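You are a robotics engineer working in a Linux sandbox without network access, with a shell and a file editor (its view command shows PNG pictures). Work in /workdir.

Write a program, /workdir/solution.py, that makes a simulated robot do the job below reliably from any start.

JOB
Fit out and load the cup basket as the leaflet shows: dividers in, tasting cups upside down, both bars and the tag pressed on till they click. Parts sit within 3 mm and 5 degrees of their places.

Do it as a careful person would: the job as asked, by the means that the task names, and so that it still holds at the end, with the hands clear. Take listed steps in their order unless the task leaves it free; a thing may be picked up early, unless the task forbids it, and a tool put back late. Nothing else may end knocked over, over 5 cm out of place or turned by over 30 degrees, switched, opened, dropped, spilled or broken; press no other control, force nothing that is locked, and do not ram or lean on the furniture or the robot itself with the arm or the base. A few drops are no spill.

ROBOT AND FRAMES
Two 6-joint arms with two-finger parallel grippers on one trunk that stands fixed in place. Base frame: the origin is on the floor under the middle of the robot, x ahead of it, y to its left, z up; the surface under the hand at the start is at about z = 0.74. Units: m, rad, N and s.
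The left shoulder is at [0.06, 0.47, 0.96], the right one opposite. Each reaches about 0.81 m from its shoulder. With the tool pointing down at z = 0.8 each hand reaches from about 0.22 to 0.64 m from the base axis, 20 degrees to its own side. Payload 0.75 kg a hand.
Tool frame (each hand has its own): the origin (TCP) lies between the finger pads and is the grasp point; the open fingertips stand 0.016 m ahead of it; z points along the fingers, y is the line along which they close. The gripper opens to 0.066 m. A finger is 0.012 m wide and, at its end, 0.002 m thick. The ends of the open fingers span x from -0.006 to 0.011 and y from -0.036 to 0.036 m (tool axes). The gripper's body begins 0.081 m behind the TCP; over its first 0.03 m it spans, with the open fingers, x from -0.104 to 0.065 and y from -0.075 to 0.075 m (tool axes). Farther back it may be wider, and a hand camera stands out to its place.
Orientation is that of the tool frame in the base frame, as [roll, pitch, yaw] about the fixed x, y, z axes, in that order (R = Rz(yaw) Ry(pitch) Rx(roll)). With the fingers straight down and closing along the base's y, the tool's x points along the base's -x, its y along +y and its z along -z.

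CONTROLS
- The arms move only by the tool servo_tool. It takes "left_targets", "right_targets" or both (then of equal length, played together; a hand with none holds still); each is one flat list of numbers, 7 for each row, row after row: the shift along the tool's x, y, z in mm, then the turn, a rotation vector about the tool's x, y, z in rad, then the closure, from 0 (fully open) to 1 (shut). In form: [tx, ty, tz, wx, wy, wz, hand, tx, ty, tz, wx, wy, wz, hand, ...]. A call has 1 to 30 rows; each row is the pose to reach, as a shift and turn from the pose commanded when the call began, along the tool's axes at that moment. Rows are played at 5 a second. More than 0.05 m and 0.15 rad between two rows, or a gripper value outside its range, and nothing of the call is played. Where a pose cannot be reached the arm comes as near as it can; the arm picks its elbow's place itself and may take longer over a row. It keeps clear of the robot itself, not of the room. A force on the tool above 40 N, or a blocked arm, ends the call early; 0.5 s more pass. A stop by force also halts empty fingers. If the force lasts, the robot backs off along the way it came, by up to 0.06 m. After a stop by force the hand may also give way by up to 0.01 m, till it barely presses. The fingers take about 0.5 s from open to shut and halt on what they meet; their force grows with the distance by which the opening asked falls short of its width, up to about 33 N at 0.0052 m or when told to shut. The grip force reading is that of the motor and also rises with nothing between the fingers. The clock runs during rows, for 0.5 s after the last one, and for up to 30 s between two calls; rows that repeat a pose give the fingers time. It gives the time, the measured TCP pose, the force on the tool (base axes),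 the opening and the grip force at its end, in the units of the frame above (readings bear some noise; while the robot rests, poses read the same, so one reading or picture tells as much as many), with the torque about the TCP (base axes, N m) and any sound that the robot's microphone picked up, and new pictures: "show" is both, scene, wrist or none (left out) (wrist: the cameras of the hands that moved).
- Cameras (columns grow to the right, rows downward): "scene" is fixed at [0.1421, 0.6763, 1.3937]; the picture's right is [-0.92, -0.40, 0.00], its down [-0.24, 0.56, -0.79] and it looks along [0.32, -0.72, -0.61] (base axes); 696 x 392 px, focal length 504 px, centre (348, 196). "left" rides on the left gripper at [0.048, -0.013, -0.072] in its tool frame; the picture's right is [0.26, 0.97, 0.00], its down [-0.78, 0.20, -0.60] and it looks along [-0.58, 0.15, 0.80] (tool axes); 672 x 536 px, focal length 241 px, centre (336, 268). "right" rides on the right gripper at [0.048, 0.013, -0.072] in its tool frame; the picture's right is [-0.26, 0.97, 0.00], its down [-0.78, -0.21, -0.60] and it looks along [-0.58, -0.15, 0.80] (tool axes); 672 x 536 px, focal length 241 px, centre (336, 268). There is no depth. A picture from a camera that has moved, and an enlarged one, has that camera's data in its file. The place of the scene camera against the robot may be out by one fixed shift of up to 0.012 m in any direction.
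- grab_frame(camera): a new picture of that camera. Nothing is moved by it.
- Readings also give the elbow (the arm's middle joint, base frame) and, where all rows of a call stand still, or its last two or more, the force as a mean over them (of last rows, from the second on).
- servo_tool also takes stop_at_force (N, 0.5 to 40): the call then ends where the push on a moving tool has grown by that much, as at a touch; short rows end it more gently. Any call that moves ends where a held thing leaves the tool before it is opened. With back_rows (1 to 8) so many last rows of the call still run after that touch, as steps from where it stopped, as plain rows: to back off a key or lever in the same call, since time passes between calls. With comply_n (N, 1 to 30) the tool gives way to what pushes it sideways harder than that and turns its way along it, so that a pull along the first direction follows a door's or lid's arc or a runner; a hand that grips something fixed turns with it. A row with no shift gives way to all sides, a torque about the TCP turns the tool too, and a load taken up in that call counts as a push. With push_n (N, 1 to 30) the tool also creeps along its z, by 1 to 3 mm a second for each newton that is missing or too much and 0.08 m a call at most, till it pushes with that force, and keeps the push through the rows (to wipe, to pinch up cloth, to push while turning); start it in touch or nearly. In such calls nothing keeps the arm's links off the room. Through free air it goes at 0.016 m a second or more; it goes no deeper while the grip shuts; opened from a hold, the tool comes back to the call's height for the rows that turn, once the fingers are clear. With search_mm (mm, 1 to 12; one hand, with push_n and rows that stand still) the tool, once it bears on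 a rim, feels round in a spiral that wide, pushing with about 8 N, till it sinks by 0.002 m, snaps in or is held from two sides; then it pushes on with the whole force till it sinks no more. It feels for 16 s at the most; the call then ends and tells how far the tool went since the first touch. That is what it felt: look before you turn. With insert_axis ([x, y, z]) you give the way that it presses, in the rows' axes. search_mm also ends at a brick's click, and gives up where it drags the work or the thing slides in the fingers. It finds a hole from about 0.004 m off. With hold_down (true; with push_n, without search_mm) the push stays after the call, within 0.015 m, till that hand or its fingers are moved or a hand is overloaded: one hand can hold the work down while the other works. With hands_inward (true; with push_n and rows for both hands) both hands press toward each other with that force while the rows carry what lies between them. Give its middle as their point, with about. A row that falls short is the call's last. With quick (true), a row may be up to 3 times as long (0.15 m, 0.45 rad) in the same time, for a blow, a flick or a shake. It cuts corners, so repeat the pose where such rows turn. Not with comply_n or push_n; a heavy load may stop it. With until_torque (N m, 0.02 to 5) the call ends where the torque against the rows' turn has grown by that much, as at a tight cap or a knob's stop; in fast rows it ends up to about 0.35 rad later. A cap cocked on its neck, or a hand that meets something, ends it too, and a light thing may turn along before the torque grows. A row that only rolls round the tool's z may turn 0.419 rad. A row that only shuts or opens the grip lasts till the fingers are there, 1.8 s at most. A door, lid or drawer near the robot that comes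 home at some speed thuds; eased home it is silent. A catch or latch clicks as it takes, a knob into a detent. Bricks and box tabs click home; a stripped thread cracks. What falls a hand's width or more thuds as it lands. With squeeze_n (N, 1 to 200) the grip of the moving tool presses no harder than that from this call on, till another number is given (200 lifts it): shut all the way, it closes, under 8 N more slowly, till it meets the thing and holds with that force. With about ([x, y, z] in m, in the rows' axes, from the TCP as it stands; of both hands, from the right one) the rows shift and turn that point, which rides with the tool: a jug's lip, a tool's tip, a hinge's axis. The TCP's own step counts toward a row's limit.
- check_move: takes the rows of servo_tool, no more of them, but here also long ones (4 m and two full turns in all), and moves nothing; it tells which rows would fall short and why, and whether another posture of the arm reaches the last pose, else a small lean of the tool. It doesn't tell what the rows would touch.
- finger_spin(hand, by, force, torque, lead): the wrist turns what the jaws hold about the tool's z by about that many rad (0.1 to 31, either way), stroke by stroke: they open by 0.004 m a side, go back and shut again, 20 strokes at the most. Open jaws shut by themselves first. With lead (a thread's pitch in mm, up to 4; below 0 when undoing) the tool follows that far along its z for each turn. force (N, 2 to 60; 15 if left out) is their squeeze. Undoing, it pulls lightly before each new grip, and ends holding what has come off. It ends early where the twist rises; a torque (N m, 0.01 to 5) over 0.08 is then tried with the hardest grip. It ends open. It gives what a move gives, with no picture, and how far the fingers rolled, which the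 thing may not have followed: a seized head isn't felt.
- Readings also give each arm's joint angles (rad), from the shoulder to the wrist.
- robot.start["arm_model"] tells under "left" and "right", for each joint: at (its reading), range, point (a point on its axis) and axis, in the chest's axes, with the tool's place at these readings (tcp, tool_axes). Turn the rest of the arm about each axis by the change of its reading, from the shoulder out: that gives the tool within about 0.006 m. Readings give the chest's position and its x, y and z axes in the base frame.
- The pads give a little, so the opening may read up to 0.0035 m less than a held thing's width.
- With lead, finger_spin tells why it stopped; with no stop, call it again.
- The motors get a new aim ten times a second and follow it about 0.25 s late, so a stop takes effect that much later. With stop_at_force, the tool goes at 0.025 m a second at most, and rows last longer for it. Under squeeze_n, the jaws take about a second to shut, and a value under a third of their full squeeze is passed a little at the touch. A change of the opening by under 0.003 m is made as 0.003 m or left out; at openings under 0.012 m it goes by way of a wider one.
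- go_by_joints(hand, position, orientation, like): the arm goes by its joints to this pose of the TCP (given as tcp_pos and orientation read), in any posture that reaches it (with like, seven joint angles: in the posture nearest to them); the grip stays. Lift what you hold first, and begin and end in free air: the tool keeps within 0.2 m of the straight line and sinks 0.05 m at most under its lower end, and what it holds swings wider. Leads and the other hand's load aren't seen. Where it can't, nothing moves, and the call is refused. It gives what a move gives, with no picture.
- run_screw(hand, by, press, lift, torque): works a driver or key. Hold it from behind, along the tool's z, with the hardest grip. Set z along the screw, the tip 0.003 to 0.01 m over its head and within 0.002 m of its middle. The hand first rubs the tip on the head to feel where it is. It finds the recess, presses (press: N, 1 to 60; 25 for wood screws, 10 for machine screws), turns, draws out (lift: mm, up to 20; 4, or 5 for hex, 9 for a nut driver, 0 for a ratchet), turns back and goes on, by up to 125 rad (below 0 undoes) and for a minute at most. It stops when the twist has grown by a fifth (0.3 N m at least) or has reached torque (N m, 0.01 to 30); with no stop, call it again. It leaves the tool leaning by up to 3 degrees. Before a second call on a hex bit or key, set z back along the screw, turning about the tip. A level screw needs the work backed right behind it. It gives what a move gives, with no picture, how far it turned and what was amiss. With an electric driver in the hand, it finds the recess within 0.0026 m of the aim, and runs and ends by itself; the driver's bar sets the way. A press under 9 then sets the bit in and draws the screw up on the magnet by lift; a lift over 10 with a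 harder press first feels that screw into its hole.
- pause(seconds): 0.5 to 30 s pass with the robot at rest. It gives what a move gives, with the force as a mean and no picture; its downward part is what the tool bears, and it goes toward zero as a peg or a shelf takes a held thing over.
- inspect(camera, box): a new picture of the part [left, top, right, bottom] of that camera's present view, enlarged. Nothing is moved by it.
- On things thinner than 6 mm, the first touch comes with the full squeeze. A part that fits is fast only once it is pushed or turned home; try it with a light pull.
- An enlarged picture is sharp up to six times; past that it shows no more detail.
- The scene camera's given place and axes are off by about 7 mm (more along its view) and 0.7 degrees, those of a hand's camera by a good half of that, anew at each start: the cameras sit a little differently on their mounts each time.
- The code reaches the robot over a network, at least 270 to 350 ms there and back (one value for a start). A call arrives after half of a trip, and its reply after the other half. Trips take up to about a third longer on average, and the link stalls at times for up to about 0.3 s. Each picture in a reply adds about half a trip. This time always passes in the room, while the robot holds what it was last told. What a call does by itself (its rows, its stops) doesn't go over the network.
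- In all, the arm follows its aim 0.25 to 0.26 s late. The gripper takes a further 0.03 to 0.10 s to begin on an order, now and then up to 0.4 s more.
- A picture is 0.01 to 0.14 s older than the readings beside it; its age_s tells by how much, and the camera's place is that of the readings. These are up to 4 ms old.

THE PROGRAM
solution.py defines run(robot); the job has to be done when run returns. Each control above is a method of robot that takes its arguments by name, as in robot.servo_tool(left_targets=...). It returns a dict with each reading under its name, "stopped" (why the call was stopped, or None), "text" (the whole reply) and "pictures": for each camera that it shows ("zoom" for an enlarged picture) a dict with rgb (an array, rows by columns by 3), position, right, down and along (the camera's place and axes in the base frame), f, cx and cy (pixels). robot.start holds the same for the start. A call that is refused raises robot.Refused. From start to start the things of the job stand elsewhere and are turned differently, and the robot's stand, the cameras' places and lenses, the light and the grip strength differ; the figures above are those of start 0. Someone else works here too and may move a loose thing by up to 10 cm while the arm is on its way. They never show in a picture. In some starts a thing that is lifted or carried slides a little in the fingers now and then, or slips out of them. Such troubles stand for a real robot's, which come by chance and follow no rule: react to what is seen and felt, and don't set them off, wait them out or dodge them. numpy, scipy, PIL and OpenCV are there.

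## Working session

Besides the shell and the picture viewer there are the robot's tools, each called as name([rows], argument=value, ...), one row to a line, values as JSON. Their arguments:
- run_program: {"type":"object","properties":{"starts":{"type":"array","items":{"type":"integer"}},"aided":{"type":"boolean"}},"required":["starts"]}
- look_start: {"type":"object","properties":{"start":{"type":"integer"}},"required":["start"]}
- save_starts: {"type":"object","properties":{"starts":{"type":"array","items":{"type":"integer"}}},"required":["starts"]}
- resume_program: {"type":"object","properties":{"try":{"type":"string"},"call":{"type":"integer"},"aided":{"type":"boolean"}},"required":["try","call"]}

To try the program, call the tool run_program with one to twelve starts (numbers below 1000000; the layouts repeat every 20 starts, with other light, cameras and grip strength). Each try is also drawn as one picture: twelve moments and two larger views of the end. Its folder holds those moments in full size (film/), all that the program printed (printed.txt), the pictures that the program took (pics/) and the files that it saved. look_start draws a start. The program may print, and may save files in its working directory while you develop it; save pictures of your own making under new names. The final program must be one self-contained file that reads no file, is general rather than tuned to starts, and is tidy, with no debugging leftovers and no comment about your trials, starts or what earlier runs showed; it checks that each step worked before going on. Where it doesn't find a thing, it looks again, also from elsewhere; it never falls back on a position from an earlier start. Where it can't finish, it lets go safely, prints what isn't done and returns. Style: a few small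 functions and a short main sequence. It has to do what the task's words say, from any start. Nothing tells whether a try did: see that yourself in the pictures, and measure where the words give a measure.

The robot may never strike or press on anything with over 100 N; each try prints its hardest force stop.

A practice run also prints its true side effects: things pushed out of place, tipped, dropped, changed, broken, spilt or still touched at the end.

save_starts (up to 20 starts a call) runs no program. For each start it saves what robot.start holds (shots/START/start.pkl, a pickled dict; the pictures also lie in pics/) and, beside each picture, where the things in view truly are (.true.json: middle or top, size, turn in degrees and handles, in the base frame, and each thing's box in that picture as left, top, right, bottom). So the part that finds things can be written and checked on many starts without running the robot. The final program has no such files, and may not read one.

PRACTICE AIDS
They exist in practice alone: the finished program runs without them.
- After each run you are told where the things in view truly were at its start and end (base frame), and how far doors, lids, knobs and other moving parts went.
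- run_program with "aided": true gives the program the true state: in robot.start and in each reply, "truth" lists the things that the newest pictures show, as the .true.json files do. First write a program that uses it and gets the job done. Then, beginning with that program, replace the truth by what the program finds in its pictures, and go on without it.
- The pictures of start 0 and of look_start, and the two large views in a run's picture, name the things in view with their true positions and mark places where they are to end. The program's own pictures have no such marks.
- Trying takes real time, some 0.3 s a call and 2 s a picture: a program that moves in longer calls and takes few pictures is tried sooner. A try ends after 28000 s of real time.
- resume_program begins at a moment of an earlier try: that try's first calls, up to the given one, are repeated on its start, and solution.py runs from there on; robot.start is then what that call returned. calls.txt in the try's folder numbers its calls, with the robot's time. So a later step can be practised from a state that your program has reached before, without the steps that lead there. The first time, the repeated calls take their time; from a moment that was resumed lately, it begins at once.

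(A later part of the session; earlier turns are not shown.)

```bash
cd /workdir; cat src/p4_bench.py src/p5_job.py
```

```text
# ---------------------------------------------------------------- the bench

def around(T, half, top):
    """The corners of a box that stands round a pose."""
    return carry(T, box((-half[0], half[0]), (-half[1], half[1]), (0, top)))


def sight_basket(view, middle, half):
    """The basket's pose as one view from an uncalibrated arm shows it, or None."""
    for T in scan([view], BASKET, middle, half, 2):
        T = seek([view], BASKET, T, (10, 10, 12, .06, .06, .08), (8, 6, 5, 4, 3, 3, 2, 2))
        basket = Thing(BASKET, T)
        if fit([view], {basket: (5, 5, 5, .03, .03, .03)}, (), (4, 3, 2, 2, 1.5, 1, 1, .7)) > .45:
            return basket.T


def reconcile(arms, sightings):
    """Set the joints' offsets so that all sightings show one basket, flat on the table; gives its pose."""
    spread = np.r_[rad([2, .3, .3, 4, 2, 3]), .5, .5, .7, rad([.3] * 3)]

    def errors(state):
        for arm, part in zip(arms, state[4:].reshape(2, 12) * spread):
            arm.offsets, arm.skew = part[:6], pose(part[6:9], part[9:])
        misses = [twist(inv(flat(*state[:4])) @ forward(arm.side, q + arm.offsets) @ arm.skew @ seen)
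                  for arm, q, seen in sightings]
        return np.r_[np.ravel(np.divide(misses, (.7, .7, .7, .002, .002, .002))), (state[2] - 740) / 5, state[4:]]

    state = least_squares(errors, np.r_[550, 0, 740, np.zeros(25)], loss='soft_l1', f_scale=2).x
    errors(state)
    return flat(*state[:4])


def calibrate(arms):
    """Look at the basket from several sides with each hand, and learn where the hands truly are."""
    sightings, basket = [], None
    for arm in arms:
        arm.find_fingers()
        count = 0
        for azimuth, tilt, distance in ((40, 25, 380), (65, 35, 330), (90, 28, 250), (5, 30, 250), (45, 10, 300),
                                        (75, 15, 380), (20, 20, 350)):
            middle = (560, 60, 740) if basket is None else basket[:3, 3]
            arm.move(arm.aim(middle, azimuth, tilt, distance))
            view = arm.look(around(basket, (150, 170), 70) if count else None)
            T = sight_basket(view, middle, (80, 80) if count else (200, 250))
            if T is not None:
                sightings.append((arm, arm.reading, inv(arm.hand.T) @ T))
                basket, count = reconcile(arms, sightings), count + 1
                arm.hand.T = forward(arm.side, arm.reading + arm.offsets)
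            if count == 4:
                break
        else:
            raise Trouble('the basket is not found')
        arm.move(arm.rest)
    for arm in arms:
        arm.mount = arm.skew @ arm.mount
    return basket


# ---------------------------------------------------------------- the parts

Grip = collections.namedtuple('Grip', 'cost width pick put')
Plan = collections.namedtuple('Plan', 'cost arm grip start end', defaults=[None] * 4)
# depth: how far a part sinks from where it first meets anything; catch: how far short it stops till it is pressed;
# turns: those that leave it the same; rough: grips that only serve to shift or right it; rests: ways to lie
Kind = collections.namedtuple('Kind', 'name shape grips depth catch turns squeeze rough rests',
                              defaults=(0, [flat(), flat(yaw=np.pi)], 200, [], [flat()]))
TILTS, STEEP = (10, 16, 22, 27, 32, 37, 42), (42, 48, 55, 62, 69, 90, 111, 125, 135)


def grips(width, points, azimuths=(90,), tilts=TILTS, rolls=(0,), leans=(0,)):
    """Ways to pinch a part with the fingertips: the tool's pose on it, and that at which it is to be let go.

    With a lean, the part is let go aslant and a little higher, and drops onto its face by itself.
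    """
    found = []
    for point, azimuth, tilt, roll, lean in itertools.product(points, azimuths, tilts, rolls, leans):
        tool = tool_pose((0, 0, 0), azimuth, tilt) @ pose((-3.8, 0, -14))
        lift = abs(lean) / 4 * pose(turn=rad((0, roll + 2 * lean, 0)))[:3, 2]
        pick, put = pose(point, rad((0, roll, 0))) @ tool, pose(point + lift, rad((0, roll + lean, 0))) @ tool
        cost = (min(abs(tilt), 45) / 22) ** 2 + abs(point[1]) / 30 + (point[2] - points[0][2]) / 2.5
        found.append(Grip(cost, width, pick, put))
    return found


def either_way(angles):
    return [sign * angle for angle in angles for sign in (1, -1)]


LONG_DIVIDER = Kind('long divider', LONG, grips(4, [(0, -y, 24) for y in (0, 12, 52, 66)]), 38)
SHORT_DIVIDER = Kind('short divider', SHORT, grips(4, [(0, -y, 24) for y in (20, 30, 42)]), 42)
TASTING_CUP = Kind(
    'cup', CUP, grips(50, [(0, 0, z) for z in (45, 49, 53)]), 42, 0, [flat(yaw=k * np.pi / 12) for k in range(24)], 18,
    rough=(grips(50, [(0, 0, 45), (0, 0, 51)], tilts=(48, 55)) + grips(51, [(0, 0, 40)], tilts=either_way(STEEP))
           + grips(54, [(0, 0, 22)], tilts=either_way((125, 135)))),
    rests=[flat()] + [resting(CUP, 0, roll, 0) for roll in (93.9, -93.9, 180)])
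HOLDING_BAR = Kind(
    'bar', BAR, grips(18, [(0, -y, 7) for y in (0, 20, 36, 55, 72, 86)]), 10.5, 3,
    rough=(grips(18, [(0, -y, 13) for y in (40, 90)], tilts=(20, 32), rolls=either_way((15, 26)))
           + [grip for width, x, z, roll in ((16, 4, 8, 90), (16, -4, 8, -90), (18, 0, 5, 180))
              for grip in grips(width, [(x, -y, z) for y in (0, 40, 80)], [90], (0, 12, 24, 34, 42), [roll], (0, -35, 35))]),
    rests=[flat()] + [resting(BAR, 0, roll, 0) for roll in (90, -90, 180)])
NAME_TAG = Kind(
    'tag', TAG, grips(15, [(0, 0, 19)]) + grips(32, [(0, 0, 22.5)], [0]), 16, 4,
    rough=(grips(15, [(0, 0, 19)], tilts=(0, *either_way(STEEP)))
           + grips(32, [(0, 0, 19)], [0], tilts=either_way(STEEP))),
    rests=[flat()] + [resting(TAG, x, y, 0) for x, y in ((0, 90), (0, -90), (90, 0), (-90, 0), (0, 180))])
BASKET_WALL = Kind('basket', BASKET, grips(4, [(-74, y, 31) for y in (-85, -60, 60, 85)], (-90, 90)), 0, turns=[flat()])

STEPS = ([(LONG_DIVIDER, flat(z=7.8))] + [(SHORT_DIVIDER, flat(0, y, 7.8, np.pi / 2)) for y in (36, -36)]
         + [(TASTING_CUP, flat(x, y, 8)) for y in (-72, 0, 72) for x in (-36, 36)]
         + [(HOLDING_BAR, flat(x, 0, 71.7)) for x in (-36, 36)] + [(NAME_TAG, flat(-96, 0, 20.2))])


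def centre(T, shape):
    return carry(T, (shape.points.min(0) + shape.points.max(0)) / 2)


def tumble(T):
    """0 for a part that stands as it should, 1 for one on its side, 2 for one that is wrong way up."""
    return round(1 - T[2, 2])


def rolled(T, angle):
    """A bar's pose, rolled about its length."""
    return T @ flat(z=8) @ pose(turn=(0, rad(angle), 0)) @ flat(z=-8)


def play_of(part):
    """How far a part may be from where it is thought to be: between fingers it can only slide and pivot."""
    if part.shape is CUP:
        return 2, 2, 3, .04, .04, 0
    closing = abs(part.T[1, :3]).round() if part.holder.shape is not BASKET else np.array([1, 0, 0])
    return np.r_[3 - 2.5 * closing, .05 * closing + (0, 0, .01)]


def align(views, basket, part, scene):
    """Fit the basket and a part in or over it, in the frame of the first view; gives how well."""
    locate(views[1:], basket, (4, 4, 2, .005, .005, .025), scene, (1, 3))
    watched, camera = basket.T, views[1].camera
    spreads = {basket: (2, 2, 1.5, .005, .005, .01), camera: (2, 2, 2, .006, .006, .006)}
    if locate(views[:1], basket, (3, 3, 3, .008, .008, .008), scene, (1,)) > .55:
        camera.T = basket.T @ inv(watched) @ camera.T
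    else:
        basket.T = watched
        fit(views, spreads, scene, (3, 2, 1.5))
    spreads[part] = play_of(part)
    locate(views, part, spreads[part], scene)
    return fit(views, spreads, scene, (1.5, 1))


def seated(misses, limit):
    """Whether a part whose points are so far from their places is in place."""
    return norm(misses.mean(0)) < limit and abs(misses[:, 2]).max() < limit + 1.2


class Bench:
    """The arms and what is known of the things on the table."""

    def __init__(self, robot):
        self.arms, self.rack, self.fitted = [Arm(robot, 'left'), Arm(robot, 'right')], Thing(RACK, None), []
        self.arms[0].mate, self.arms[1].mate = self.arms[::-1]
        self.loose = [Thing(shape, flat(x, 0, 5), self.rack) for shape, x in ((LONG, 0), (SHORT, -34), (SHORT, 34))]
        self.basket = self.table = self.edge = self.stands = self.origin = None
        self.span, self.sidesteps = (), itertools.cycle((0, 0, 28, -22, -8, 30, -16))

    def scene(self):
        return [self.basket, self.rack, *self.loose, *self.fitted]

    def park(self, arm):
        arm.opening = 66
        if arm.off(arm.rest) > 20:
            arm.travel(arm.rest, 900)

    def level(self):
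        self.basket.T = flat(*self.basket.T[:2, 3], self.table, heading(self.basket.T))

    def overview(self):
        """Views of the table from three places for each hand; they differ from one time to the next."""
        views, (x, y, z) = [], self.basket.T[:3, 3] + (0, next(self.sidesteps), 0)
        for arm in self.arms:
            self.park(arm.mate)
            arm.opening = 66
            for dx, dy, *way in ((-60, 290, 90, 0, 380), (-170, 140, 0, 0, 380), (-175, 0, 90, 12, 260)):
                arm.travel(arm.aim((x + dx, y + dy * arm.side, z), *way), z + 160)
                views.append(arm.look())
        return views

    def find(self, views, shape, count, middle, half):
        """Up to count things of a shape that stand on the table."""
        found = scan(views, shape, (*middle, self.table), half, count + 2, basket=shape is not BASKET and self.basket)
        rated, things = [(sum(rate(view, shape, T[None], 2.5)[0] for view in views), T) for T in found], []
        for score, T in sorted(rated, key=lambda pair: -pair[0]):
            if score > (1.1 if shape is CUP else .6) and all(norm(T - thing.T) > 17 for thing in things):
                things.append(Thing(shape, T))
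                fit(views, {things[-1]: on_table(shape, T, 3, .02)}, (), (4, 3, 2))
        return things[:count]

    def survey(self):
        """Find the basket, the rack and the parts that are not yet fitted."""
        views, left = self.overview(), [kind.shape for kind, _ in STEPS[len(self.fitted):]]
        self.basket.T = first(self.find(views, BASKET, 1, self.basket.T[:2, 3], (110, 110)), 'basket').T
        x, y = self.basket.T[:2, 3]
        self.rack.T = first(self.find(views, RACK, 1, (x - 175, y), (130, 170)), 'rack').T
        self.loose = [thing for thing in self.loose if thing.holder and thing.doubts < 2]
        for shape in {CUP, BAR, TAG}.intersection(left):
            missing = left.count(shape) - sum(thing.shape is shape for thing in self.loose)
            self.loose += self.find(views, shape, missing, (480, y), (300, 480))
        for kind, place in STEPS[len(self.fitted):][:left.count(left[0])]:
            if sum(thing.shape is kind.shape for thing in self.loose) < left.count(kind.shape):
                fallen_in = Thing(kind.shape, place, self.basket)
                self.loose += [fallen_in] * bool(refind(views, fallen_in, self.scene(), ()) > .55)
        ys = np.concatenate([self.span, *(carry(thing.world(), thing.shape.points)[:, 1] for thing in self.scene())])
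        self.span = ys.min(), ys.max()
        if self.edge is None:
            self.edge = table_edge(views, self.rack.T[:3, 3])
            self.stands = [thing.T[:2, 3] for thing in self.scene() if not thing.holder]

    def room(self, points, but=()):
        """How far the points keep from all things but the given ones, and from what stands beside the job's span."""
        near = points[points[:, 2] < self.table + 130]
        x, y, z = near.T
        rooms = [np.maximum(np.minimum(y - min(self.span), max(self.span) - y) + 50, z - self.table - 40)]
        rooms += [thing.shape.distances(carry(inv(thing.world()), near)).ravel() for thing in self.scene()
                  if thing not in but and (norm(near - thing.world()[:3, 3], axis=1) < 180).any()]
        return np.concatenate(rooms).min(initial=40)

    def strain(self, arm, T, opening, but=()):
        """How awkward a pose is for the hand; infinite where it is out of reach or has no room."""
        span = max(norm(wrist_from_shoulder(arm.side, T) + (0, 0, z)) for z in (0, 40))
        if span > REACH or T[2, 2] > -.3:
            return np.inf
        q, points = inverse(arm.side, T), carry(T, hand_shape(arm.side, opening).points)
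        room, roll = 3 * (points[:, 2].min() - self.table), max(abs(q[5]), abs(heading(T) - q[0]))
        if q[2] > 2.6 or not .35 < q[4] < 2.1 or abs(q[3]) > 1.7 or roll > 2.3 or room < 2.5:
            return np.inf
        room, slant = min(room, self.room(points, but)), 10 * abs(T[2, 1]) + 6 * ramp(T[2, 2], -.74, -.34)
        return np.inf if room < 2.5 else 6 * ramp(span, 550, REACH) ** 2 + 4 * ramp(room, 7, 2.5) + roll / 4 + slant

    def plan(self, kind, part, start, end, rough=()):
        """The easiest way to take a part from one pose to another; its cost is infinite if there is none."""
        best = Plan(np.inf)
        for grip, arm in itertools.product([*kind.grips, *rough], self.arms):
            cost, chosen = grip.cost, []
            for T, tool, play in ((start, grip.pick, 16), (end, grip.put, 8)):
                if cost < best.cost:
                    strains = [self.strain(arm, T @ turn @ tool, grip.width + play, [part]) for turn in kind.turns]
                    cost, chosen = cost + min(strains), chosen + [kind.turns[np.argmin(strains)]]
            if cost < best.cost:
                best = Plan(cost, arm, grip, *chosen)
        return best

    def free_spots(self, part, rests, place):
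        """Spots on the table where a part has room to rest in one of the given ways, those nearest its way first."""
        points = [(*(a + b) / 2, self.table) for a, b in itertools.combinations_with_replacement(self.stands, 2)]
        points.sort(key=lambda point: norm(part.world()[:3, 3] - point) + norm(place[:3, 3] - point))
        for point, rest, yaw in itertools.product(points, rests, rad([0, -45, 45, 90])):
            spot = flat(*point, yaw)
            if not yaw or on_table(part.shape, rest, 0, 1).any():
                if self.room(carry(spot @ rest, part.shape.points), [part]) > 18:
                    yield spot, rest

    def onward(self, kind, part, spot, rest, place):
        """What it costs to fit a part that rests on a spot, after righting it there."""
        if not tumble(rest):
            return min(self.plan(kind, part, spot, place).cost, 20 if tumble(part.world()) else np.inf)
        ways = [(self.plan(kind, part, spot @ rest, spot @ better, kind.rough), better)
                for better in kind.rests if tumble(better) < tumble(rest)]
        return min((plan.cost + self.onward(kind, part, spot, better, place) for plan, better in ways if plan.arm),
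                   default=np.inf)

    def route(self, kind, part, place):
        """The plan for a part's next move and its end: the place, else a spot on the table that helps; or None."""
        here = part.world()
        direct = self.plan(kind, part, here, place)
        if direct.arm:
            return direct, place
        for level in range(tumble(here) + 1):
            spots = self.free_spots(part, [rest for rest in kind.rests if tumble(rest) == level], place)
            plans = ((self.plan(kind, part, here, spot @ rest, kind.rough), spot, rest) for spot, rest in spots)
            ways = ((plan.cost + self.onward(kind, part, spot, rest, place), plan, spot @ rest)
                    for plan, spot, rest in plans if plan.arm)
            ways = list(itertools.islice((way for way in ways if way[0] < np.inf), 5))
            if ways:
                return min(ways, key=lambda way: way[0])[1:]

    def take(self, kind, part, plan):
        """Grip a part, having seen on the way down just where it is; false if it lies otherwise than was thought."""
        arm, grip, width = plan.arm, plan.start @ plan.grip.pick, plan.grip.width
        self.park(arm.mate)
        arm.opening = 66
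        arm.travel(flat(z=50) @ part.world() @ grip @ flat(z=-35), self.table + 150)
        for widths, allowed in (((1, 2, 3), 25), ((), 6), ((), 6)):
            before, view = part.world(), arm.look(carry(part.world(), part.shape.points), 25)
            support, middle = refind([view], part, self.scene(), widths), (*centre(before, part.shape)[:2], self.table)
            if widths and support < .6 and not part.holder and kind is not HOLDING_BAR:
                if refind_fallen([view], part, kind.rests, middle, self.scene(), support):
                    return False
            if support < .3 or norm(part.world() - before) > allowed:
                part.T, part.doubts = part.T @ inv(part.world()) @ before, part.doubts + 1
                raise Trouble(f'the {kind.name} is no longer where it was')
            T, arm.opening = part.world() @ grip, min(66, width + 16)
            if arm.off(flat(z=24) @ T) < 7:
                break
            arm.move(flat(z=40) @ T, flat(z=24) @ T, step=12)
        arm.move(T, step=6, stop_at_force=25)
        arm.settle(T, 2)
        arm.grip(0, squeeze_n=kind.squeeze)
        if kind is HOLDING_BAR and abs(arm.gap + 1.1 + width - 34) < .9:  # its other width: it is a quarter turn over
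            part.T = rolled(part.T, 90)
            self.let_go(arm)
            return False
        if abs(arm.gap + 1.1 - width) > 2 + width / 25:
            part.doubts += 1
            raise Trouble(f'the {kind.name} is not gripped')
        return True

    def let_go(self, arm):
        arm.grip(min(66, arm.gap + 9))
        back = arm.hand.T @ flat(z=-18)
        arm.move(back, flat(z=54) @ back, step=12)
        arm.grip(66)

    def drag(self, kind, handle, shifts):
        """Slide a thing, with what holds it, along the table by the first of the shifts that is free."""
        base = handle.holder or handle
        things = [thing for thing in self.scene() if base in (thing, thing.holder)]
        points = np.vstack([carry(thing.world(), thing.shape.points[::3]) for thing in things])
        shift = next((s for s in shifts if all(self.room(points + k * s, things) > 7 for k in (1, .7, .4))), 0)
        plan = self.plan(kind, handle, handle.world(), handle.world())
        if norm(shift) > 8 and plan.arm:
            self.take(kind, handle, plan)
            plan.arm.move(flat(*shift) @ plan.arm.hand.T, step=8)
            self.let_go(plan.arm)
            base.T = flat(*shift) @ base.T

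    def draw_in(self):
        """Bring the basket within easy reach, first making room by easing the rack toward the table's edge."""
        (x, y), rack = self.basket.T[:2, 3], self.rack.T[:2, 3]
        shifts = [s for s in box(range(-45, 1, 5), range(-25, 26, 5), [0])
                  if abs(s[1]) <= -.6 * s[0] and norm(rack + s[:2] - self.stands[1]) < 45.5 and rack[0] + s[0] > self.edge + 32]
        if self.loose[0].holder is self.rack:
            self.drag(LONG_DIVIDER, self.loose[0], sorted(shifts, key=lambda s: max(0, rack[0] + s[0] - 350) + .3 * norm(s)))
        shifts = sorted(box(range(-100, 1, 5), range(-40, 41, 10), [0]),
                        key=lambda s: max(0, x + s[0] - 515) + .6 * max(0, abs(y + s[1] - 45) - 10) + .2 * norm(s))
        self.drag(BASKET_WALL, self.basket, shifts)

    def bring(self, arm, part, T):
        """Carry the held part to T: off the table, away from the leaflet, and no higher than things on the way demand."""
        start, goal = flat(z=26) @ arm.hand.T, T @ inv(part.T)
        back = flat(x=min(0, max(goal[0, 3], self.basket.T[0, 3]) - start[0, 3])) @ start
        way = [start, *between(start, back, 25), *between(back, flat(z=start[2, 3] - goal[2, 3]) @ goal, 25)]
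        points, lifts = np.vstack([carry(part.T, part.shape.points[::4]), arm.hand.shape.points]), [0]
        for P in way:
            lifts.append(next(z for z in range(lifts[-1], 300, 5) if self.room(carry(flat(z=z) @ P, points), [part])
                              > 12 + .08 * np.ptp(part.shape.points[:, 1])))
        lifts = np.maximum(lifts[2:] + lifts[-1:], [0] * (len(way) - 1) + [goal[2, 3] - start[2, 3]])
        arm.move(*(flat(z=z) @ P for z, P in zip(lifts, way)), goal, step=35)

    def put_down(self, arm, part, spot):
        T = spot.world() @ inv(part.T)
        self.bring(arm, part, flat(z=26) @ spot.world())
        arm.settle(flat(z=26) @ T)
        arm.move(flat(z=1) @ T, step=6)
        part.T, part.holder = spot.T, spot.holder
        self.let_go(arm)

    def fetch(self, kind, place):
        """Pick up a part for a place, first shifting or righting it on the table if need be; gives it and the plan."""
        parts = [thing for thing in self.loose if thing.shape is kind.shape]
        parts = [thing for thing in parts if thing.holder is self.basket] or parts
        parts.sort(key=lambda thing: thing.world()[1, 3] - norm(thing.world()[:3, 3] - shoulder(1)))
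        for _ in range(8):
            routes = ((part, self.route(kind, part, place)) for part in parts)
            part, (plan, end) = first((pair for pair in routes if pair[1]), f'{kind.name} within reach')
            if self.take(kind, part, plan):
                self.origin = Thing(part.shape, part.T @ plan.start, part.holder)
                part.T, part.holder = inv(plan.grip.put), plan.arm.hand
                if end is place:
                    return part, plan
                self.put_down(plan.arm, part, Thing(part.shape, end @ plan.end))
        raise Trouble(f'the {kind.name} is not set right')

    def watch(self, arm, part, place):
        """See with both hands how a part lies to the basket; gives how far its points are from their places."""
        watcher, basket = arm.mate, self.basket
        if watcher.off(watcher.rest) < 20:
            watcher.move(watcher.aim(carry(basket.T, (-15, 0, 45)), 65, 45, 370))
        views = [a.look(around(basket.T, (105, 125), 95)) for a in (arm, watcher)]
        before = views[1].camera.T = views[1].camera.T @ watcher.bias
        if align(views, basket, part, [*self.scene(), arm.hand]) < .25:
            raise Trouble('the part is not seen at the basket')
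        watcher.bias = watcher.bias @ pose(*twist(inv(before) @ views[1].camera.T).reshape(2, 3) / 2)
        return carry(inv(basket.T) @ part.world() - place, part.shape.points)

    def lower(self, kind, part, arm, place):
        """Line the held part up with its place and sink it in, looking at each stage."""
        sinkings = 0
        for _ in range(14):
            misses = self.watch(arm, part, place)
            goal, heights = self.basket.T @ place @ inv(part.T), misses[:, 2]
            if heights.max() < kind.depth - 2.5 and np.ptp(heights) < 6 or self.clicked():
                if sinkings == 3 or self.clicked() or seated(misses - (0, 0, kind.catch), 1.5 + kind.catch / 3):
                    return
                if kind is TASTING_CUP:
                    arm.move(flat(z=8) @ goal, step=6)
                    arm.settle(flat(z=8) @ goal)
                arm.move(flat(z=kind.catch - 1) @ goal, step=5)
                sinkings += 1
            elif heights.min() < kind.depth + 1:
                arm.move(flat(z=kind.depth + 12 - heights.min()) @ arm.hand.T, step=10)
            elif norm(wrist_from_shoulder(arm.side, goal)) > REACH + 5:
                raise Trouble(f'the {kind.name} has slid too far in the fingers')
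            else:
                arm.move(flat(z=kind.depth + 5) @ goal, step=8)
                arm.settle(flat(z=kind.depth + 5) @ goal)
                arm.move(flat(z=kind.depth - 7) @ goal, step=4)
        raise Trouble(f'the {kind.name} jams')

    def press_home(self, part, arm, misses, force):
        """Press on a part with shut fingertips, where it stands proudest."""
        points = part.shape.points
        spot = carry(part.world(), (0, np.average(points[:, 1], weights=np.maximum(misses[:, 2], .5)), points[:, 2].max()))
        ways = [(tilt, tool_pose(spot, azimuth, tilt) @ pose((-8, 0, -16))) for azimuth in range(-90, 91, 15) for tilt in TILTS]
        T = min(ways, key=lambda way: (way[0] / 22) ** 2 + min(99, self.strain(arm, way[1], 0, [part])))[1]
        arm.opening = 0
        arm.travel(flat(z=7) @ T, T[2, 3] + 50)
        arm.settle(flat(z=7) @ T)
        arm.move(T, step=3)
        arm.press(T, force)
        arm.move(flat(z=25) @ T, flat(z=70) @ T, step=14)
        arm.grip(66)

    def seat(self, kind, part, arm, place):
        """See that a part that was let go is in its place, pressing it on till it clicks if it has a catch."""
        for force in (22, 27, 31):
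            if self.clicked():
                return
            misses = self.watch(arm, part, place)
            if seated(misses, 2.4) and not kind.catch:
                return
            if kind is TASTING_CUP or not seated(misses * (1, 1, 0), 5):
                raise Trouble(f'the {kind.name} is beside its place')
            self.press_home(part, arm, misses, force if kind.catch else force / 2)
        if not self.clicked():
            if kind is HOLDING_BAR and seated(misses, 3):  # it looks the same upside down, but does not click so
                part.T = rolled(part.T, 180)
            raise Trouble(f'the {kind.name} is not seated')

    def fit_part(self, kind, place):
        """Take a part of a kind to its place in the basket."""
        self.level()
        if not self.clicked():
            part, plan = self.fetch(kind, self.basket.T @ place)
            self.bring(plan.arm, part, flat(z=kind.depth + 14) @ self.basket.T @ place @ plan.end)
            self.lower(kind, part, plan.arm, place @ plan.end)
            part.T, part.holder = inv(self.basket.T) @ part.world(), self.basket
            self.let_go(plan.arm)
            self.seat(kind, part, plan.arm, place @ plan.end)
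        self.loose = [thing for thing in self.loose if thing.holder is not self.basket or thing.shape is not kind.shape]
        self.fitted.append(Thing(kind.shape, place, self.basket))
        for arm in self.arms:
            arm.clicked = False

    def clicked(self):
        """Whether the part in work has a catch and was heard to click."""
        return STEPS[len(self.fitted)][0].catch > 0 and any(arm.clicked for arm in self.arms)

    def withdraw(self):
        """Put back what a hand still holds, open it, and take both hands clear."""
        for arm in self.arms:
            for part in [thing for thing in self.loose if thing.holder is arm.hand]:
                arm.grip(0)
                if arm.gap > 1.5 and not self.clicked():
                    self.put_down(arm, part, self.origin)
                part.T, part.holder = self.origin.T, self.origin.holder
            if arm.opening == 0:
                self.let_go(arm)
            if arm.command is not None:
                self.park(arm)
            arm.swing(arm.rest)


def first(things, name):
    for thing in things:
        return thing
    raise Trouble(f'no {name} is found')


def table_edge(views, start):
    """The x at which the table ends, going from a point on it toward the robot."""
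    line, drops = start - np.outer(np.arange(55, 200, 4), (1, 0, 0)), 0
    for view, y in itertools.product(views, (-90, 0, 90)):
        at = view.pixels(carry(inv(view.camera.T), line + (0, y, 0)))
        drops = drops + np.diff(view.sample(at[None], 'light')[0]) * view.shows(at)[1:] * view.shows(at)[:-1]
    return line[drops.argmin(), 0]


def work(bench):
    """Look round, then go on with the job from where it stands."""
    bench.withdraw()
    if bench.basket is None:
        bench.basket = Thing(BASKET, calibrate(bench.arms))
        bench.table = bench.basket.T[2, 3]
    bench.survey()
    if not bench.fitted and bench.basket.T[0, 3] > 535:
        bench.draw_in()
        bench.survey()
    for kind, place in STEPS[len(bench.fitted):]:
        bench.fit_part(kind, place)


def persist(step, bench, tries):
    """Take a step anew till it goes through without trouble."""
    for _ in range(tries):
        try:
            return step(bench)
        except (Trouble, ValueError) as trouble:
            print('Trouble:', trouble)


def run(robot):
    bench = Bench(robot)
    persist(work, bench, 12)
    persist(Bench.withdraw, bench, 3)
    left = [kind.name for kind, _ in STEPS[len(bench.fitted):]]
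    print('Not done: ' + ', '.join(left) if left else 'Done.')
```

```bash
cd /workdir; cat src/p0_head.py src/p1_shapes.py src/p2_vision.py
```

```text
"""Fit out and load the cup basket: dividers, cups, bars and tag.

Lengths are in mm and poses are 4 x 4 matrices. Things are measured by fitting the edges of
their shapes to the hand cameras' pictures; the idle hand watches the working one.
"""
import collections
import functools
import itertools

import cv2
import numpy as np
from scipy.optimize import least_squares
from scipy.spatial import ConvexHull
from scipy.spatial.transform import Rotation

inv, norm, rad = np.linalg.inv, np.linalg.norm, np.radians


class Trouble(Exception):
    """A step that did not work."""


# ---------------------------------------------------------------- poses

def pose(shift=(0, 0, 0), turn=(0, 0, 0)):
    T = np.eye(4)
    T[:3, :3], T[:3, 3] = cv2.Rodrigues(np.array(turn, float))[0], shift
    return T


def poses(twists):
    """Many poses at once, from rows of a shift and a rotation vector."""
    T = np.tile(np.eye(4), (len(twists), 1, 1))
    T[:, :3, :3], T[:, :3, 3] = Rotation.from_rotvec(twists[:, 3:]).as_matrix(), twists[:, :3]
    return T


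def flat(x=0, y=0, z=0, yaw=0):
    return pose((x, y, z), (0, 0, yaw))


def twist(T):
    """The shift and the rotation vector of a pose."""
    return np.r_[T[:3, 3], Rotation.from_matrix(T[:3, :3]).as_rotvec()]


def carry(T, points):
    return np.asarray(points) @ T[:3, :3].T + T[:3, 3]


def heading(T):
    return np.arctan2(-T[0, 1], T[1, 1])


def unit(v):
    return v / (norm(v, axis=-1, keepdims=True) + 1e-12)


def ramp(value, low, high):
    return np.clip((value - low) / (high - low), 0, 1)

# ---------------------------------------------------------------- shapes

def box(xs, ys, zs):
    return np.array(list(itertools.product(xs, ys, zs)), float)


def rounded(xs, ys, zs, radius):
    """A box with rounded edges."""
    corners, ball = box(xs, ys, zs), unit(box((0, 1), (0, 1), (0, 1))[1:])
    return (corners[:, None] + radius * np.sign(corners - corners.mean(0))[:, None] * (ball - 1)).reshape(-1, 3)


def sheet(*outline):
    """A piece of divider, from its corners along y and z."""
    return np.array([(x, y, z) for x in (-2, 2) for y, z in outline], float)


def mirrored(*pieces):
    return [piece * (1, side, 1) for piece in pieces for side in (-1, 1)]


def circle(radius, z):
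    angle = np.arange(36) * np.pi / 18
    return np.c_[radius * np.cos(angle), radius * np.sin(angle), np.full(36, z)]


def hole(middle, a, b, normal):
    """The four sides of a hole with half widths a and b, as marks."""
    corners = np.add(middle, np.array([[-1, -1], [1, -1], [1, 1], [-1, 1]]) @ [a, b])
    return [(.85 * p + .15 * q, .15 * p + .85 * q, normal) for p, q in zip(corners, np.roll(corners, 1, 0))]


class Shape:
    """Convex pieces and marks on them, kept as planes and edge points. The key is a plainer shape to search by."""

    def __init__(self, colour, pieces, marks=(), step=2.5, key=None):
        hulls = [ConvexHull(piece) for piece in pieces]
        planes = [np.unique(hull.equations.round(6), axis=0) for hull in hulls]
        self.colour, self.key = colour, key or self
        self.planes, self.firsts = np.vstack(planes), np.cumsum([0, *map(len, planes[:-1])])
        edges = [(a, b, n, n, -1) for a, b, n in marks]
        for k, hull in enumerate(hulls):
            normals = hull.equations[:, :3]
            for (i, corner), j in np.ndenumerate(hull.neighbors):
                if i < j and normals[i] @ normals[j] < .99999:
                    edges.append((*hull.points[np.delete(hull.simplices[i], corner)], normals[i], normals[j], k))
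        a, b, n1, n2, owner = (np.array(column) for column in zip(*edges))
        lengths = norm(b - a, axis=1)
        at = np.arange(step / 2, lengths.sum(), step)
        i = np.searchsorted(lengths.cumsum(), at)
        points = b[i] + (a - b)[i] * ((lengths.cumsum()[i] - at) / lengths[i])[:, None]
        buried = (self.distances(points) < .01) & (owner[i, None] != np.arange(len(pieces))) & (owner[i, None] >= 0)
        self.points, i = points[~buried.any(1)], i[~buried.any(1)]
        self.along, self.faces, self.outward = unit(b - a)[i], np.stack([n1[i], n2[i]]), unit(n1 + n2)[i]
        self.lengthwise = (abs(self.along[:, 1]) > .9) & (abs(self.points[:, 1]) < .9 * self.points[:, 1].max())
        self.sharp = (owner[i] < 0) | ((n1 * n2).sum(1)[i] < .3)

    def distances(self, points):
        """For each point and piece, about how far the point lies outside it."""
        return np.maximum.reduceat(points @ self.planes[:, :3].T + self.planes[:, 3], self.firsts, 1)

    def hides(self, points, eye):
        """Which points lie behind one of the pieces, or deep in it."""
        near, far = (p @ self.planes[:, :3].T + self.planes[:, 3] for p in (points + 2 * unit(eye - points), eye))
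        cuts = near / (near - far + 1e-9)
        enter = np.maximum.reduceat(np.where(near >= far, cuts, 0), self.firsts, 1)
        leave = np.minimum.reduceat(np.where(near < far, cuts, 1), self.firsts, 1)
        return (np.maximum(enter, 0) < leave).any(1)

    def edges_from(self, eye, i=slice(None)):
        """Which points lie on the outline and which on a crease that faces the eye."""
        first, second = (eye @ n[i].T > (n[i] * self.points[i]).sum(1) for n in self.faces)
        return first != second, first & second & self.sharp[i]


def basket_shape():
    """The basket's x runs away from the tag's holder, its y along the bars; heights count from its feet's tops."""
    pieces, marks = [box((-72, 72), (-108, 108), (0, 4))], []
    for s in (-1, 1):
        pieces += [box((s * 72, s * 76), (-112, 112), (0, 40)), box((-72, 72), (s * 108, s * 112), (0, 40)),
                   box((-103, -89), (s * 16.4, s * 20.7), (3, 29.4))]
        for k in (-1, 1):
            x = 36 * k
            pieces += [box((k * 2.3, k * 5.6), (s * 103, s * 108), (4, 38.6)),
                       box((x - 13.5, x + 13.5), (s * 112, s * 124), (0, 67)),
                       box((x - 13.5, x + 13.5), (s * 119.9, s * 124), (67, 78))]
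            for m in (-1, 1):
                pieces += [box((s * 67, s * 72), (x + m * 2.3, x + m * 5.6), (4, 38.6)),
                           box((x + m * 9.3, x + m * 13.5), (s * 109.6, s * 119.9), (67, 74.3))]
        for y in (-72, 0, 72):
            for i, j in itertools.product((-20, 0, 20), range(-22, 23, 11)):
                marks += hole((36 * s + i, y + j, 4), (7.8, 0, 0), (0, 2.8, 0), (0, 0, 1))
            for j, (x, side) in itertools.product((-18, -6, 6, 18), ((76, 1), (71.9, -1))):
                marks += hole((s * x, y + j, 23.3), (0, 3, 0), (0, 0, 8.75), (s * side, 0, 0))
    pieces += [box((-105, -76), (-21, 21), (0, 3)), box((-97.9, -94.3), (-16.4, 16.4), (3, 26.4))]
    blocks = [box((-76, 76), (-112, 112), (0, 40)), box((-104, -76), (-21, 21), (0, 31)),
              *mirrored(*(box((x - 13.5, x + 13.5), (112, 124), (0, 78)) for x in (-36, 36)))]
    feet = (0, 0, 3.5)
    return Shape('blue', np.add(pieces, feet), [(a + feet, b + feet, normal) for a, b, normal in marks], 3.5,
                 Shape('blue', np.add(blocks, feet)))


def cup_shape():
    """A cup that stands on its rim, with the edges of its band as marks."""
    band = [(p, q, unit(p * (1, 1, 0))) for ring in (circle(27.85, 9.5), circle(27.55, 13.7))
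            for p, q in zip(ring, np.roll(ring, 1, 0))]
    rings = (28.5, 0), (24.5, 58.6), (23.25, 61.55), (20.3, 62.8)
    return Shape('cream', [np.vstack([circle(*ring) for ring in rings])], band)


def long_shape():
    end, slot, top = 107.5, 20.3, 41.5
    return Shape(None, [sheet((-end, slot), (-end, 3), (3 - end, 0), (end - 3, 0), (end, 3), (end, slot)),
                        sheet((-33.6, slot), (-33.6, top - 2), (-31.6, top), (31.6, top), (33.6, top - 2), (33.6, slot))]
                 + mirrored(sheet((38.4, slot), (38.4, top - 2), (40.4, top), (end, top), (end, slot))), step=1.5)


def short_shape():
    end, slot, top = 71.4, 21, 41.5
    return Shape(None, [sheet((-end, slot), (-end, top), (end, top), (end, slot))]
                 + mirrored(sheet((2.4, slot), (2.4, 2), (4.4, 0), (end - 3, 0), (end, 3), (end, slot))), step=1.5)


def rack_shape():
    base = [box((-46.5, 46.5), (-60.3, 60.3), (0, 3))]
    pegs = mirrored(*(box((x + 3 * s, x + 7.3 * s), (45.3, 58.7), (3, 20)) for x in (-34, 0, 34) for s in (-1, 1)))
    return Shape('dark', base + pegs, key=Shape('dark', base))


def finger(side, length):
    """The corners of a finger's wedge, from its tip back by the given length."""
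    tip, back = box((-.9, 8.6), (0, side * 2.5), [16]), box((-9.8, 13.9), (side * 2.4, side * 12.6), [-9])
    return np.vstack([tip, tip + (back - tip) * length / 25])


@functools.lru_cache
def hand_shape(side, gap):
    """The fingers, the camera and the gripper's body."""
    return Shape(None, [finger(s, 97) + (0, s * gap / 2, 0) for s in (-1, 1)]
                 + [box((39, 65), (-26 * side, 0), (-93, -67)), box((-104, 45), (-75, 75), (-200, -81))], step=6)


def resting(shape, *turn):
    """The pose of a shape that is rolled over by so many degrees and set down with its middle over the origin."""
    T = pose(turn=rad(turn))
    low, high = carry(T, shape.points).min(0), carry(T, shape.points).max(0)
    return flat(*-(low + high)[:2] / 2, -low[2]) @ T


BASKET, CUP, LONG, SHORT, RACK = basket_shape(), cup_shape(), long_shape(), short_shape(), rack_shape()
BAR = Shape('orange', [rounded((-9, 9), (-118.7, 118.7), (0, 16), 1.8)])
TAG = Shape('green', [rounded((-7.5, 7.5), (-16, 16), (12, 27.8), 1.4)]
            + [box((s * 2.2, s * 7.5), (-16, 16), (0, 12)) for s in (-1, 1)], step=1)
FINGERTIPS = Shape('dark', [finger(s, 25) + (0, 33 * s, 0) for s in (-1, 1)], step=1)



# ---------------------------------------------------------------- seeing

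class Thing:
    """A shape at a pose in its holder's frame."""

    def __init__(self, shape, T, holder=None):
        self.shape, self.T, self.holder, self.doubts = shape, T, holder, 0

    def world(self):
        return self.holder.world() @ self.T if self.holder else self.T


def colour_cast(picture):
    """How a camera tints grey, from a picture of the mostly grey room."""
    rgb = picture['rgb'].reshape(-1, 3).astype(np.float32)
    logs = np.log(rgb[(rgb.min(1) > 60) & (rgb.max(1) < 245)] + 8)
    return np.median(logs - logs.mean(1, keepdims=True), 0)


class View:
    """A picture, its camera, and how much each pixel has each colour."""

    def __init__(self, picture, camera, cast):
        self.camera, self.f = camera, picture['f']
        self.centre = np.array([picture['cx'], picture['cy']]) - .5
        rgb = cv2.GaussianBlur(picture['rgb'].astype(np.float32), (0, 0), .8)
        self.image = np.sqrt(rgb / 255 + .01)
        self.clear = np.pad(np.ones(np.subtract(rgb.shape[:2], 8), np.uint8), 4)
        r, g, b = np.moveaxis(np.log(rgb + 8) - cast, 2, 0)
        grey = (r + g + b) / 3
        self.colours = {'blue': ramp(b - r, .25, .55), 'green': ramp(g - np.maximum(r, b), .12, .3),
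                        'orange': ramp(r - g, .22, .42) * ramp(r - b, .5, .8), 'dark': ramp(grey, 5.1, 4.1),
                        'cream': ramp((r + g) / 2 - b, .02, .12) * ramp(abs(r - g), .25, .15) * ramp(grey, 3.8, 4.2),
                        'light': grey}

    def relative(self, thing):
        return inv(self.camera.world()) @ thing.world()

    def pixels(self, points):
        """Where points in the camera's frame show."""
        return self.centre + self.f * points[..., :2] / np.maximum(points[..., 2:], 1)

    def blank(self, corners):
        """Rule out what lies behind a convex body, given in the camera's frame."""
        outline = cv2.convexHull(np.clip(self.pixels(corners), -2e4, 2e4).astype(np.int32))
        cv2.fillConvexPoly(self.clear, outline, 0)
        cv2.polylines(self.clear, [outline], True, 0, int(4 + self.f / 60))

    def shows(self, pixels):
        u, v = np.moveaxis(np.clip(pixels, 0, np.subtract(self.clear.shape[::-1], 1)).astype(int), -1, 0)
        return self.clear[v, u] > 0

    def sample(self, pixels, colour=None):
        image = self.colours[colour] if colour else self.image
        return cv2.remap(image, pixels.astype(np.float32), None, cv2.INTER_LINEAR, borderMode=cv2.BORDER_REPLICATE)


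def visible_edges(view, thing, scene):
    """The indices of the thing's edge points that are in sight, and which of them are on its outline."""
    shape, C = thing.shape, view.relative(thing)
    outline, crease = shape.edges_from(inv(C)[:3, 3])
    i = np.flatnonzero((outline | crease) & view.shows(view.pixels(carry(C, shape.points))))
    for other in {thing, *scene}:
        D = inv(view.relative(other))
        if other.shape.distances(D[None, :3, 3]).min() > 0:
            i = i[~other.shape.hides(carry(D @ C, shape.points[i]), D[:3, 3])]
    return i, outline[i]


def match_edges(view, thing, scene, reach):
    """Look across each visible edge point, by up to reach mm, for an edge in the picture."""
    shape, C = thing.shape, view.relative(thing)
    i, outline = visible_edges(view, thing, scene)
    points = carry(C, shape.points[i])
    at, zoom = view.pixels(points), view.f / points[:, 2]
    along = unit(view.pixels(points + shape.along[i] @ C[:3, :3].T) - at)
    across = along[:, ::-1] * (-1, 1)
    across *= np.sign(((view.pixels(points + shape.outward[i] @ C[:3, :3].T) - at) * across).sum(1) + 1e-9)[:, None]
    if not len(i):
        return i, at, across, zoom, np.zeros(0, bool)
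    step = np.maximum(reach * zoom, 2)[:, None] / 12
    offsets, half = np.arange(-13, 14) * step, np.maximum(step, .8)

    def profile(shift, colour=None):
        line = at[:, None] + (offsets + shift)[..., None] * across[:, None]
        return sum(view.sample(line + k * along[:, None], colour) for k in (-1, 0, 1)) / 3

    contrast = norm(profile(half) - profile(-half), axis=2)
    merit = np.minimum(contrast, .1) * np.exp(-1.5 * (np.arange(-13, 14) / 12) ** 2)
    if shape.colour:
        inner, outer = profile(-half - 1.5, shape.colour), profile(half + 1.5, shape.colour)
        merit *= .15 + ramp(np.where(outline[:, None], 1.2 * inner - outer, np.maximum(inner, outer)), .05, .5)
    before, here, after = contrast[:, :-2], contrast[:, 1:-1], contrast[:, 2:]
    merit = merit[:, 1:-1] * (here >= before) * (here > after) * (here > .015)
    peak = (np.arange(len(i)), merit.argmax(1))
    fine = (before - after)[peak] / (2 * np.minimum((before - 2 * here + after)[peak], -1e-9))
    found = merit[peak] > 0
    offset = np.where(found, peak[1] - 12 + fine, 0)[:, None] * step
    return i, at + offset * across, across, zoom, found


def fit(views, spreads, scene=(), reaches=(4, 2.5, 1.5, 1)):
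    """Move things and cameras, each by about its spread, till the things' edges lie on the pictures'.

    Gives the share of edge points that ended on an edge, for the thing, or the ends of one, that fits worst.
    """
    things, starts = [thing for thing in spreads if thing.shape], [thing.T for thing in spreads]
    scale = np.ravel(list(spreads.values()))
    state, free = np.zeros(len(scale)), np.flatnonzero(scale)

    def errors(state):
        for thing, T, part in zip(spreads, starts, (state * scale).reshape(-1, 2, 3)):
            thing.T = T @ pose(*part)
        return np.concatenate([((view.pixels(carry(view.relative(thing), thing.shape.points[i])) - at) * across).sum(1)
                               / (.3 + .2 * reach * zoom) for view, thing, i, at, across, zoom, _ in sights])

    for reach in reaches:
        sights = [(view, thing, *match_edges(view, thing, scene, reach)) for view in views for thing in things]
        trust = np.concatenate([sight[-1] * min(1, 150 / (1 + sight[-1].sum())) for sight in sights])
        for _ in range(3):
            error = errors(state)
            slopes = np.array([errors(state + 1e-4 * np.eye(len(state))[k]) - error for k in free]) / 1e-4
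            weighted = slopes * trust / (1 + error ** 2)
            state[free] -= np.linalg.solve(weighted @ slopes.T + np.eye(len(free)), weighted @ error + state[free])
        good = (abs(errors(state)) < 1.2) & (trust > 0)
    group = np.concatenate([2 * things.index(thing) + thing.shape.lengthwise[i] for _, thing, i, *_ in sights])
    hits, counts = (np.bincount(group, weights, 2 * len(things)).reshape(-1, 2).cumsum(1) for weights in (good, None))
    return (hits / np.maximum(counts, 8)).min()


def rate(view, shape, places, width):
    """How well the shape's outline parts its colour from the rest at each of many places."""
    if len(places) > 1000:
        return np.concatenate([rate(view, shape, half, width) for half in np.array_split(places, 2)])
    C, shape = inv(view.camera.world()) @ places, shape.key
    i = np.arange(0, len(shape.points), 1 + len(shape.points) // 300)
    outline = shape.edges_from(inv(C)[:, :3, 3], i)[0]
    (rows, columns), picked, spots = view.clear.shape, np.flatnonzero(outline), []
    for side in (-width, width):
        points = np.c_[shape.points[i] + side * shape.outward[i], np.ones(len(i))].T.astype(np.float32)
        x, y, z = ((C[:, axis].astype(np.float32) @ points).take(picked) for axis in range(3))
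        u, v = (np.clip(view.f * a / np.maximum(z, 1) + centre + .5, 0, size - 1).astype(int)
                for a, centre, size in zip((x, y), view.centre, (columns, rows)))
        spots.append(v * columns + u)
    image = view.colours[shape.colour].ravel() if shape.colour else view.image.reshape(-1, 3)
    step = image.take(spots[0], 0) - image.take(spots[1], 0)
    step = (step if shape.colour else np.minimum(8 * norm(step, axis=1), 1)) * view.clear.take(spots[1])
    return np.bincount(picked // len(i), step, len(places)) / np.maximum(outline.sum(1), 1)


def seek(views, shape, T, spread, widths):
    """The best-rated place near T, by drawing ever closer round the best of many random places."""
    random, mean, root = np.random.default_rng(0), np.zeros(6), np.diag(spread)
    for width in widths:
        twists = mean + random.normal(size=(1500, 6)) @ root
        scores = sum(rate(view, shape, T @ poses(twists), width) for view in views)
        best = twists[np.argsort(scores - .003 * norm(twists / np.add(spread, 1e-9), axis=1) ** 2)[-40:]]
        mean = best.mean(0)
        root = 1.2 * np.linalg.qr((best - mean) / len(best) ** .5, 'r')
    return T @ pose(mean[:3], mean[3:])


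def locate(views, thing, spread, scene, widths=(1, 2, 3)):
    """Fit a thing from where it is thought to be, else from likely places ever farther off; gives how well."""
    start, world, fits = thing.T, thing.world(), []
    for width in (0, *widths):
        if width:
            likely = seek(views, thing.shape, world, np.multiply(spread, width), (3, 2.5, 2, 1.5, 1))
            thing.T = start @ inv(world) @ likely
        fits.append((fit(views, {thing: spread}, scene, (4, 3, 2, 1.5, 1)) - .08 * (width > 0), thing.T))
        if fits[-1][0] > .75:
            break
    support, thing.T = max(fits, key=lambda fitted: fitted[0])
    return support


def on_table(shape, T, shift, turn):
    """The spread of a shape that can only slide and turn on the table."""
    up = abs(T[2, :3]).round()
    return np.r_[shift * (1 - up), turn * up * (1, 1, shape is not CUP)]


def scan(views, shape, middle, half, count, rest=np.eye(4), basket=None):
    """Up to count places, best first, where the shape seems to rest on the table round the middle."""
    size = np.ptp(carry(rest, shape.key.points), axis=0)
    step = np.clip(size.max() / 20, 4, 8)
    xs, ys = (np.arange(m - h, m + h, step) for m, h in zip(middle, half))
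    spots, tinted = box(xs, ys, [middle[2]]).reshape(len(xs), len(ys), 3), False
    for view, side in itertools.product(views, (-.4, -.2, .2, .4)):
        at = view.pixels(carry(inv(view.camera.world()), spots + size * (side, 0, .5)))
        tinted |= view.shows(at) & (view.sample(at, shape.colour) > .4)
    if basket:
        tinted &= (abs(carry(inv(basket.T), spots)) > (80, 120, np.inf)).any(2)
    if not tinted.any():
        return []
    spread = on_table(shape, rest, step, 3 * step / size.max())
    yaws = np.arange(-np.pi / 2, np.pi / 2, spread[3:].max() or np.pi)
    places = poses(np.array([(*spot, 0, 0, yaw) for spot in spots[tinted] for yaw in yaws])) @ rest
    scores, found = sum(rate(view, shape, places, step) for view in views), []
    while len(found) < count and scores.max() > .15:
        found.append(seek(views, shape, places[scores.argmax()], spread, (step, 3, 2)))
        scores[shape.distances(carry(inv(found[-1]), places[:, :3, 3])).min(1) < 15] = 0
    return found


def refind(views, thing, scene, widths=(1, 2, 3)):
    """Fit a thing that rests about where it was; gives how well."""
    return locate(views, thing, on_table(thing.shape, thing.world(), 3, .025), scene, widths)


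def refind_fallen(views, thing, rests, middle, scene, support):
    """Give a thing another way of resting near the middle, if that fits clearly better; tells whether it did."""
    fits = [(max(support + .15, .55), thing.T)]
    for rest in rests:
        for T in scan(views, thing.shape, middle, (30, 30), 1, rest):
            thing.T = T
            fits.append((refind(views, thing, scene, (1,)), thing.T))
    thing.T = max(fits, key=lambda fitted: fitted[0])[1]
    return thing.T is not fits[0][1]
```

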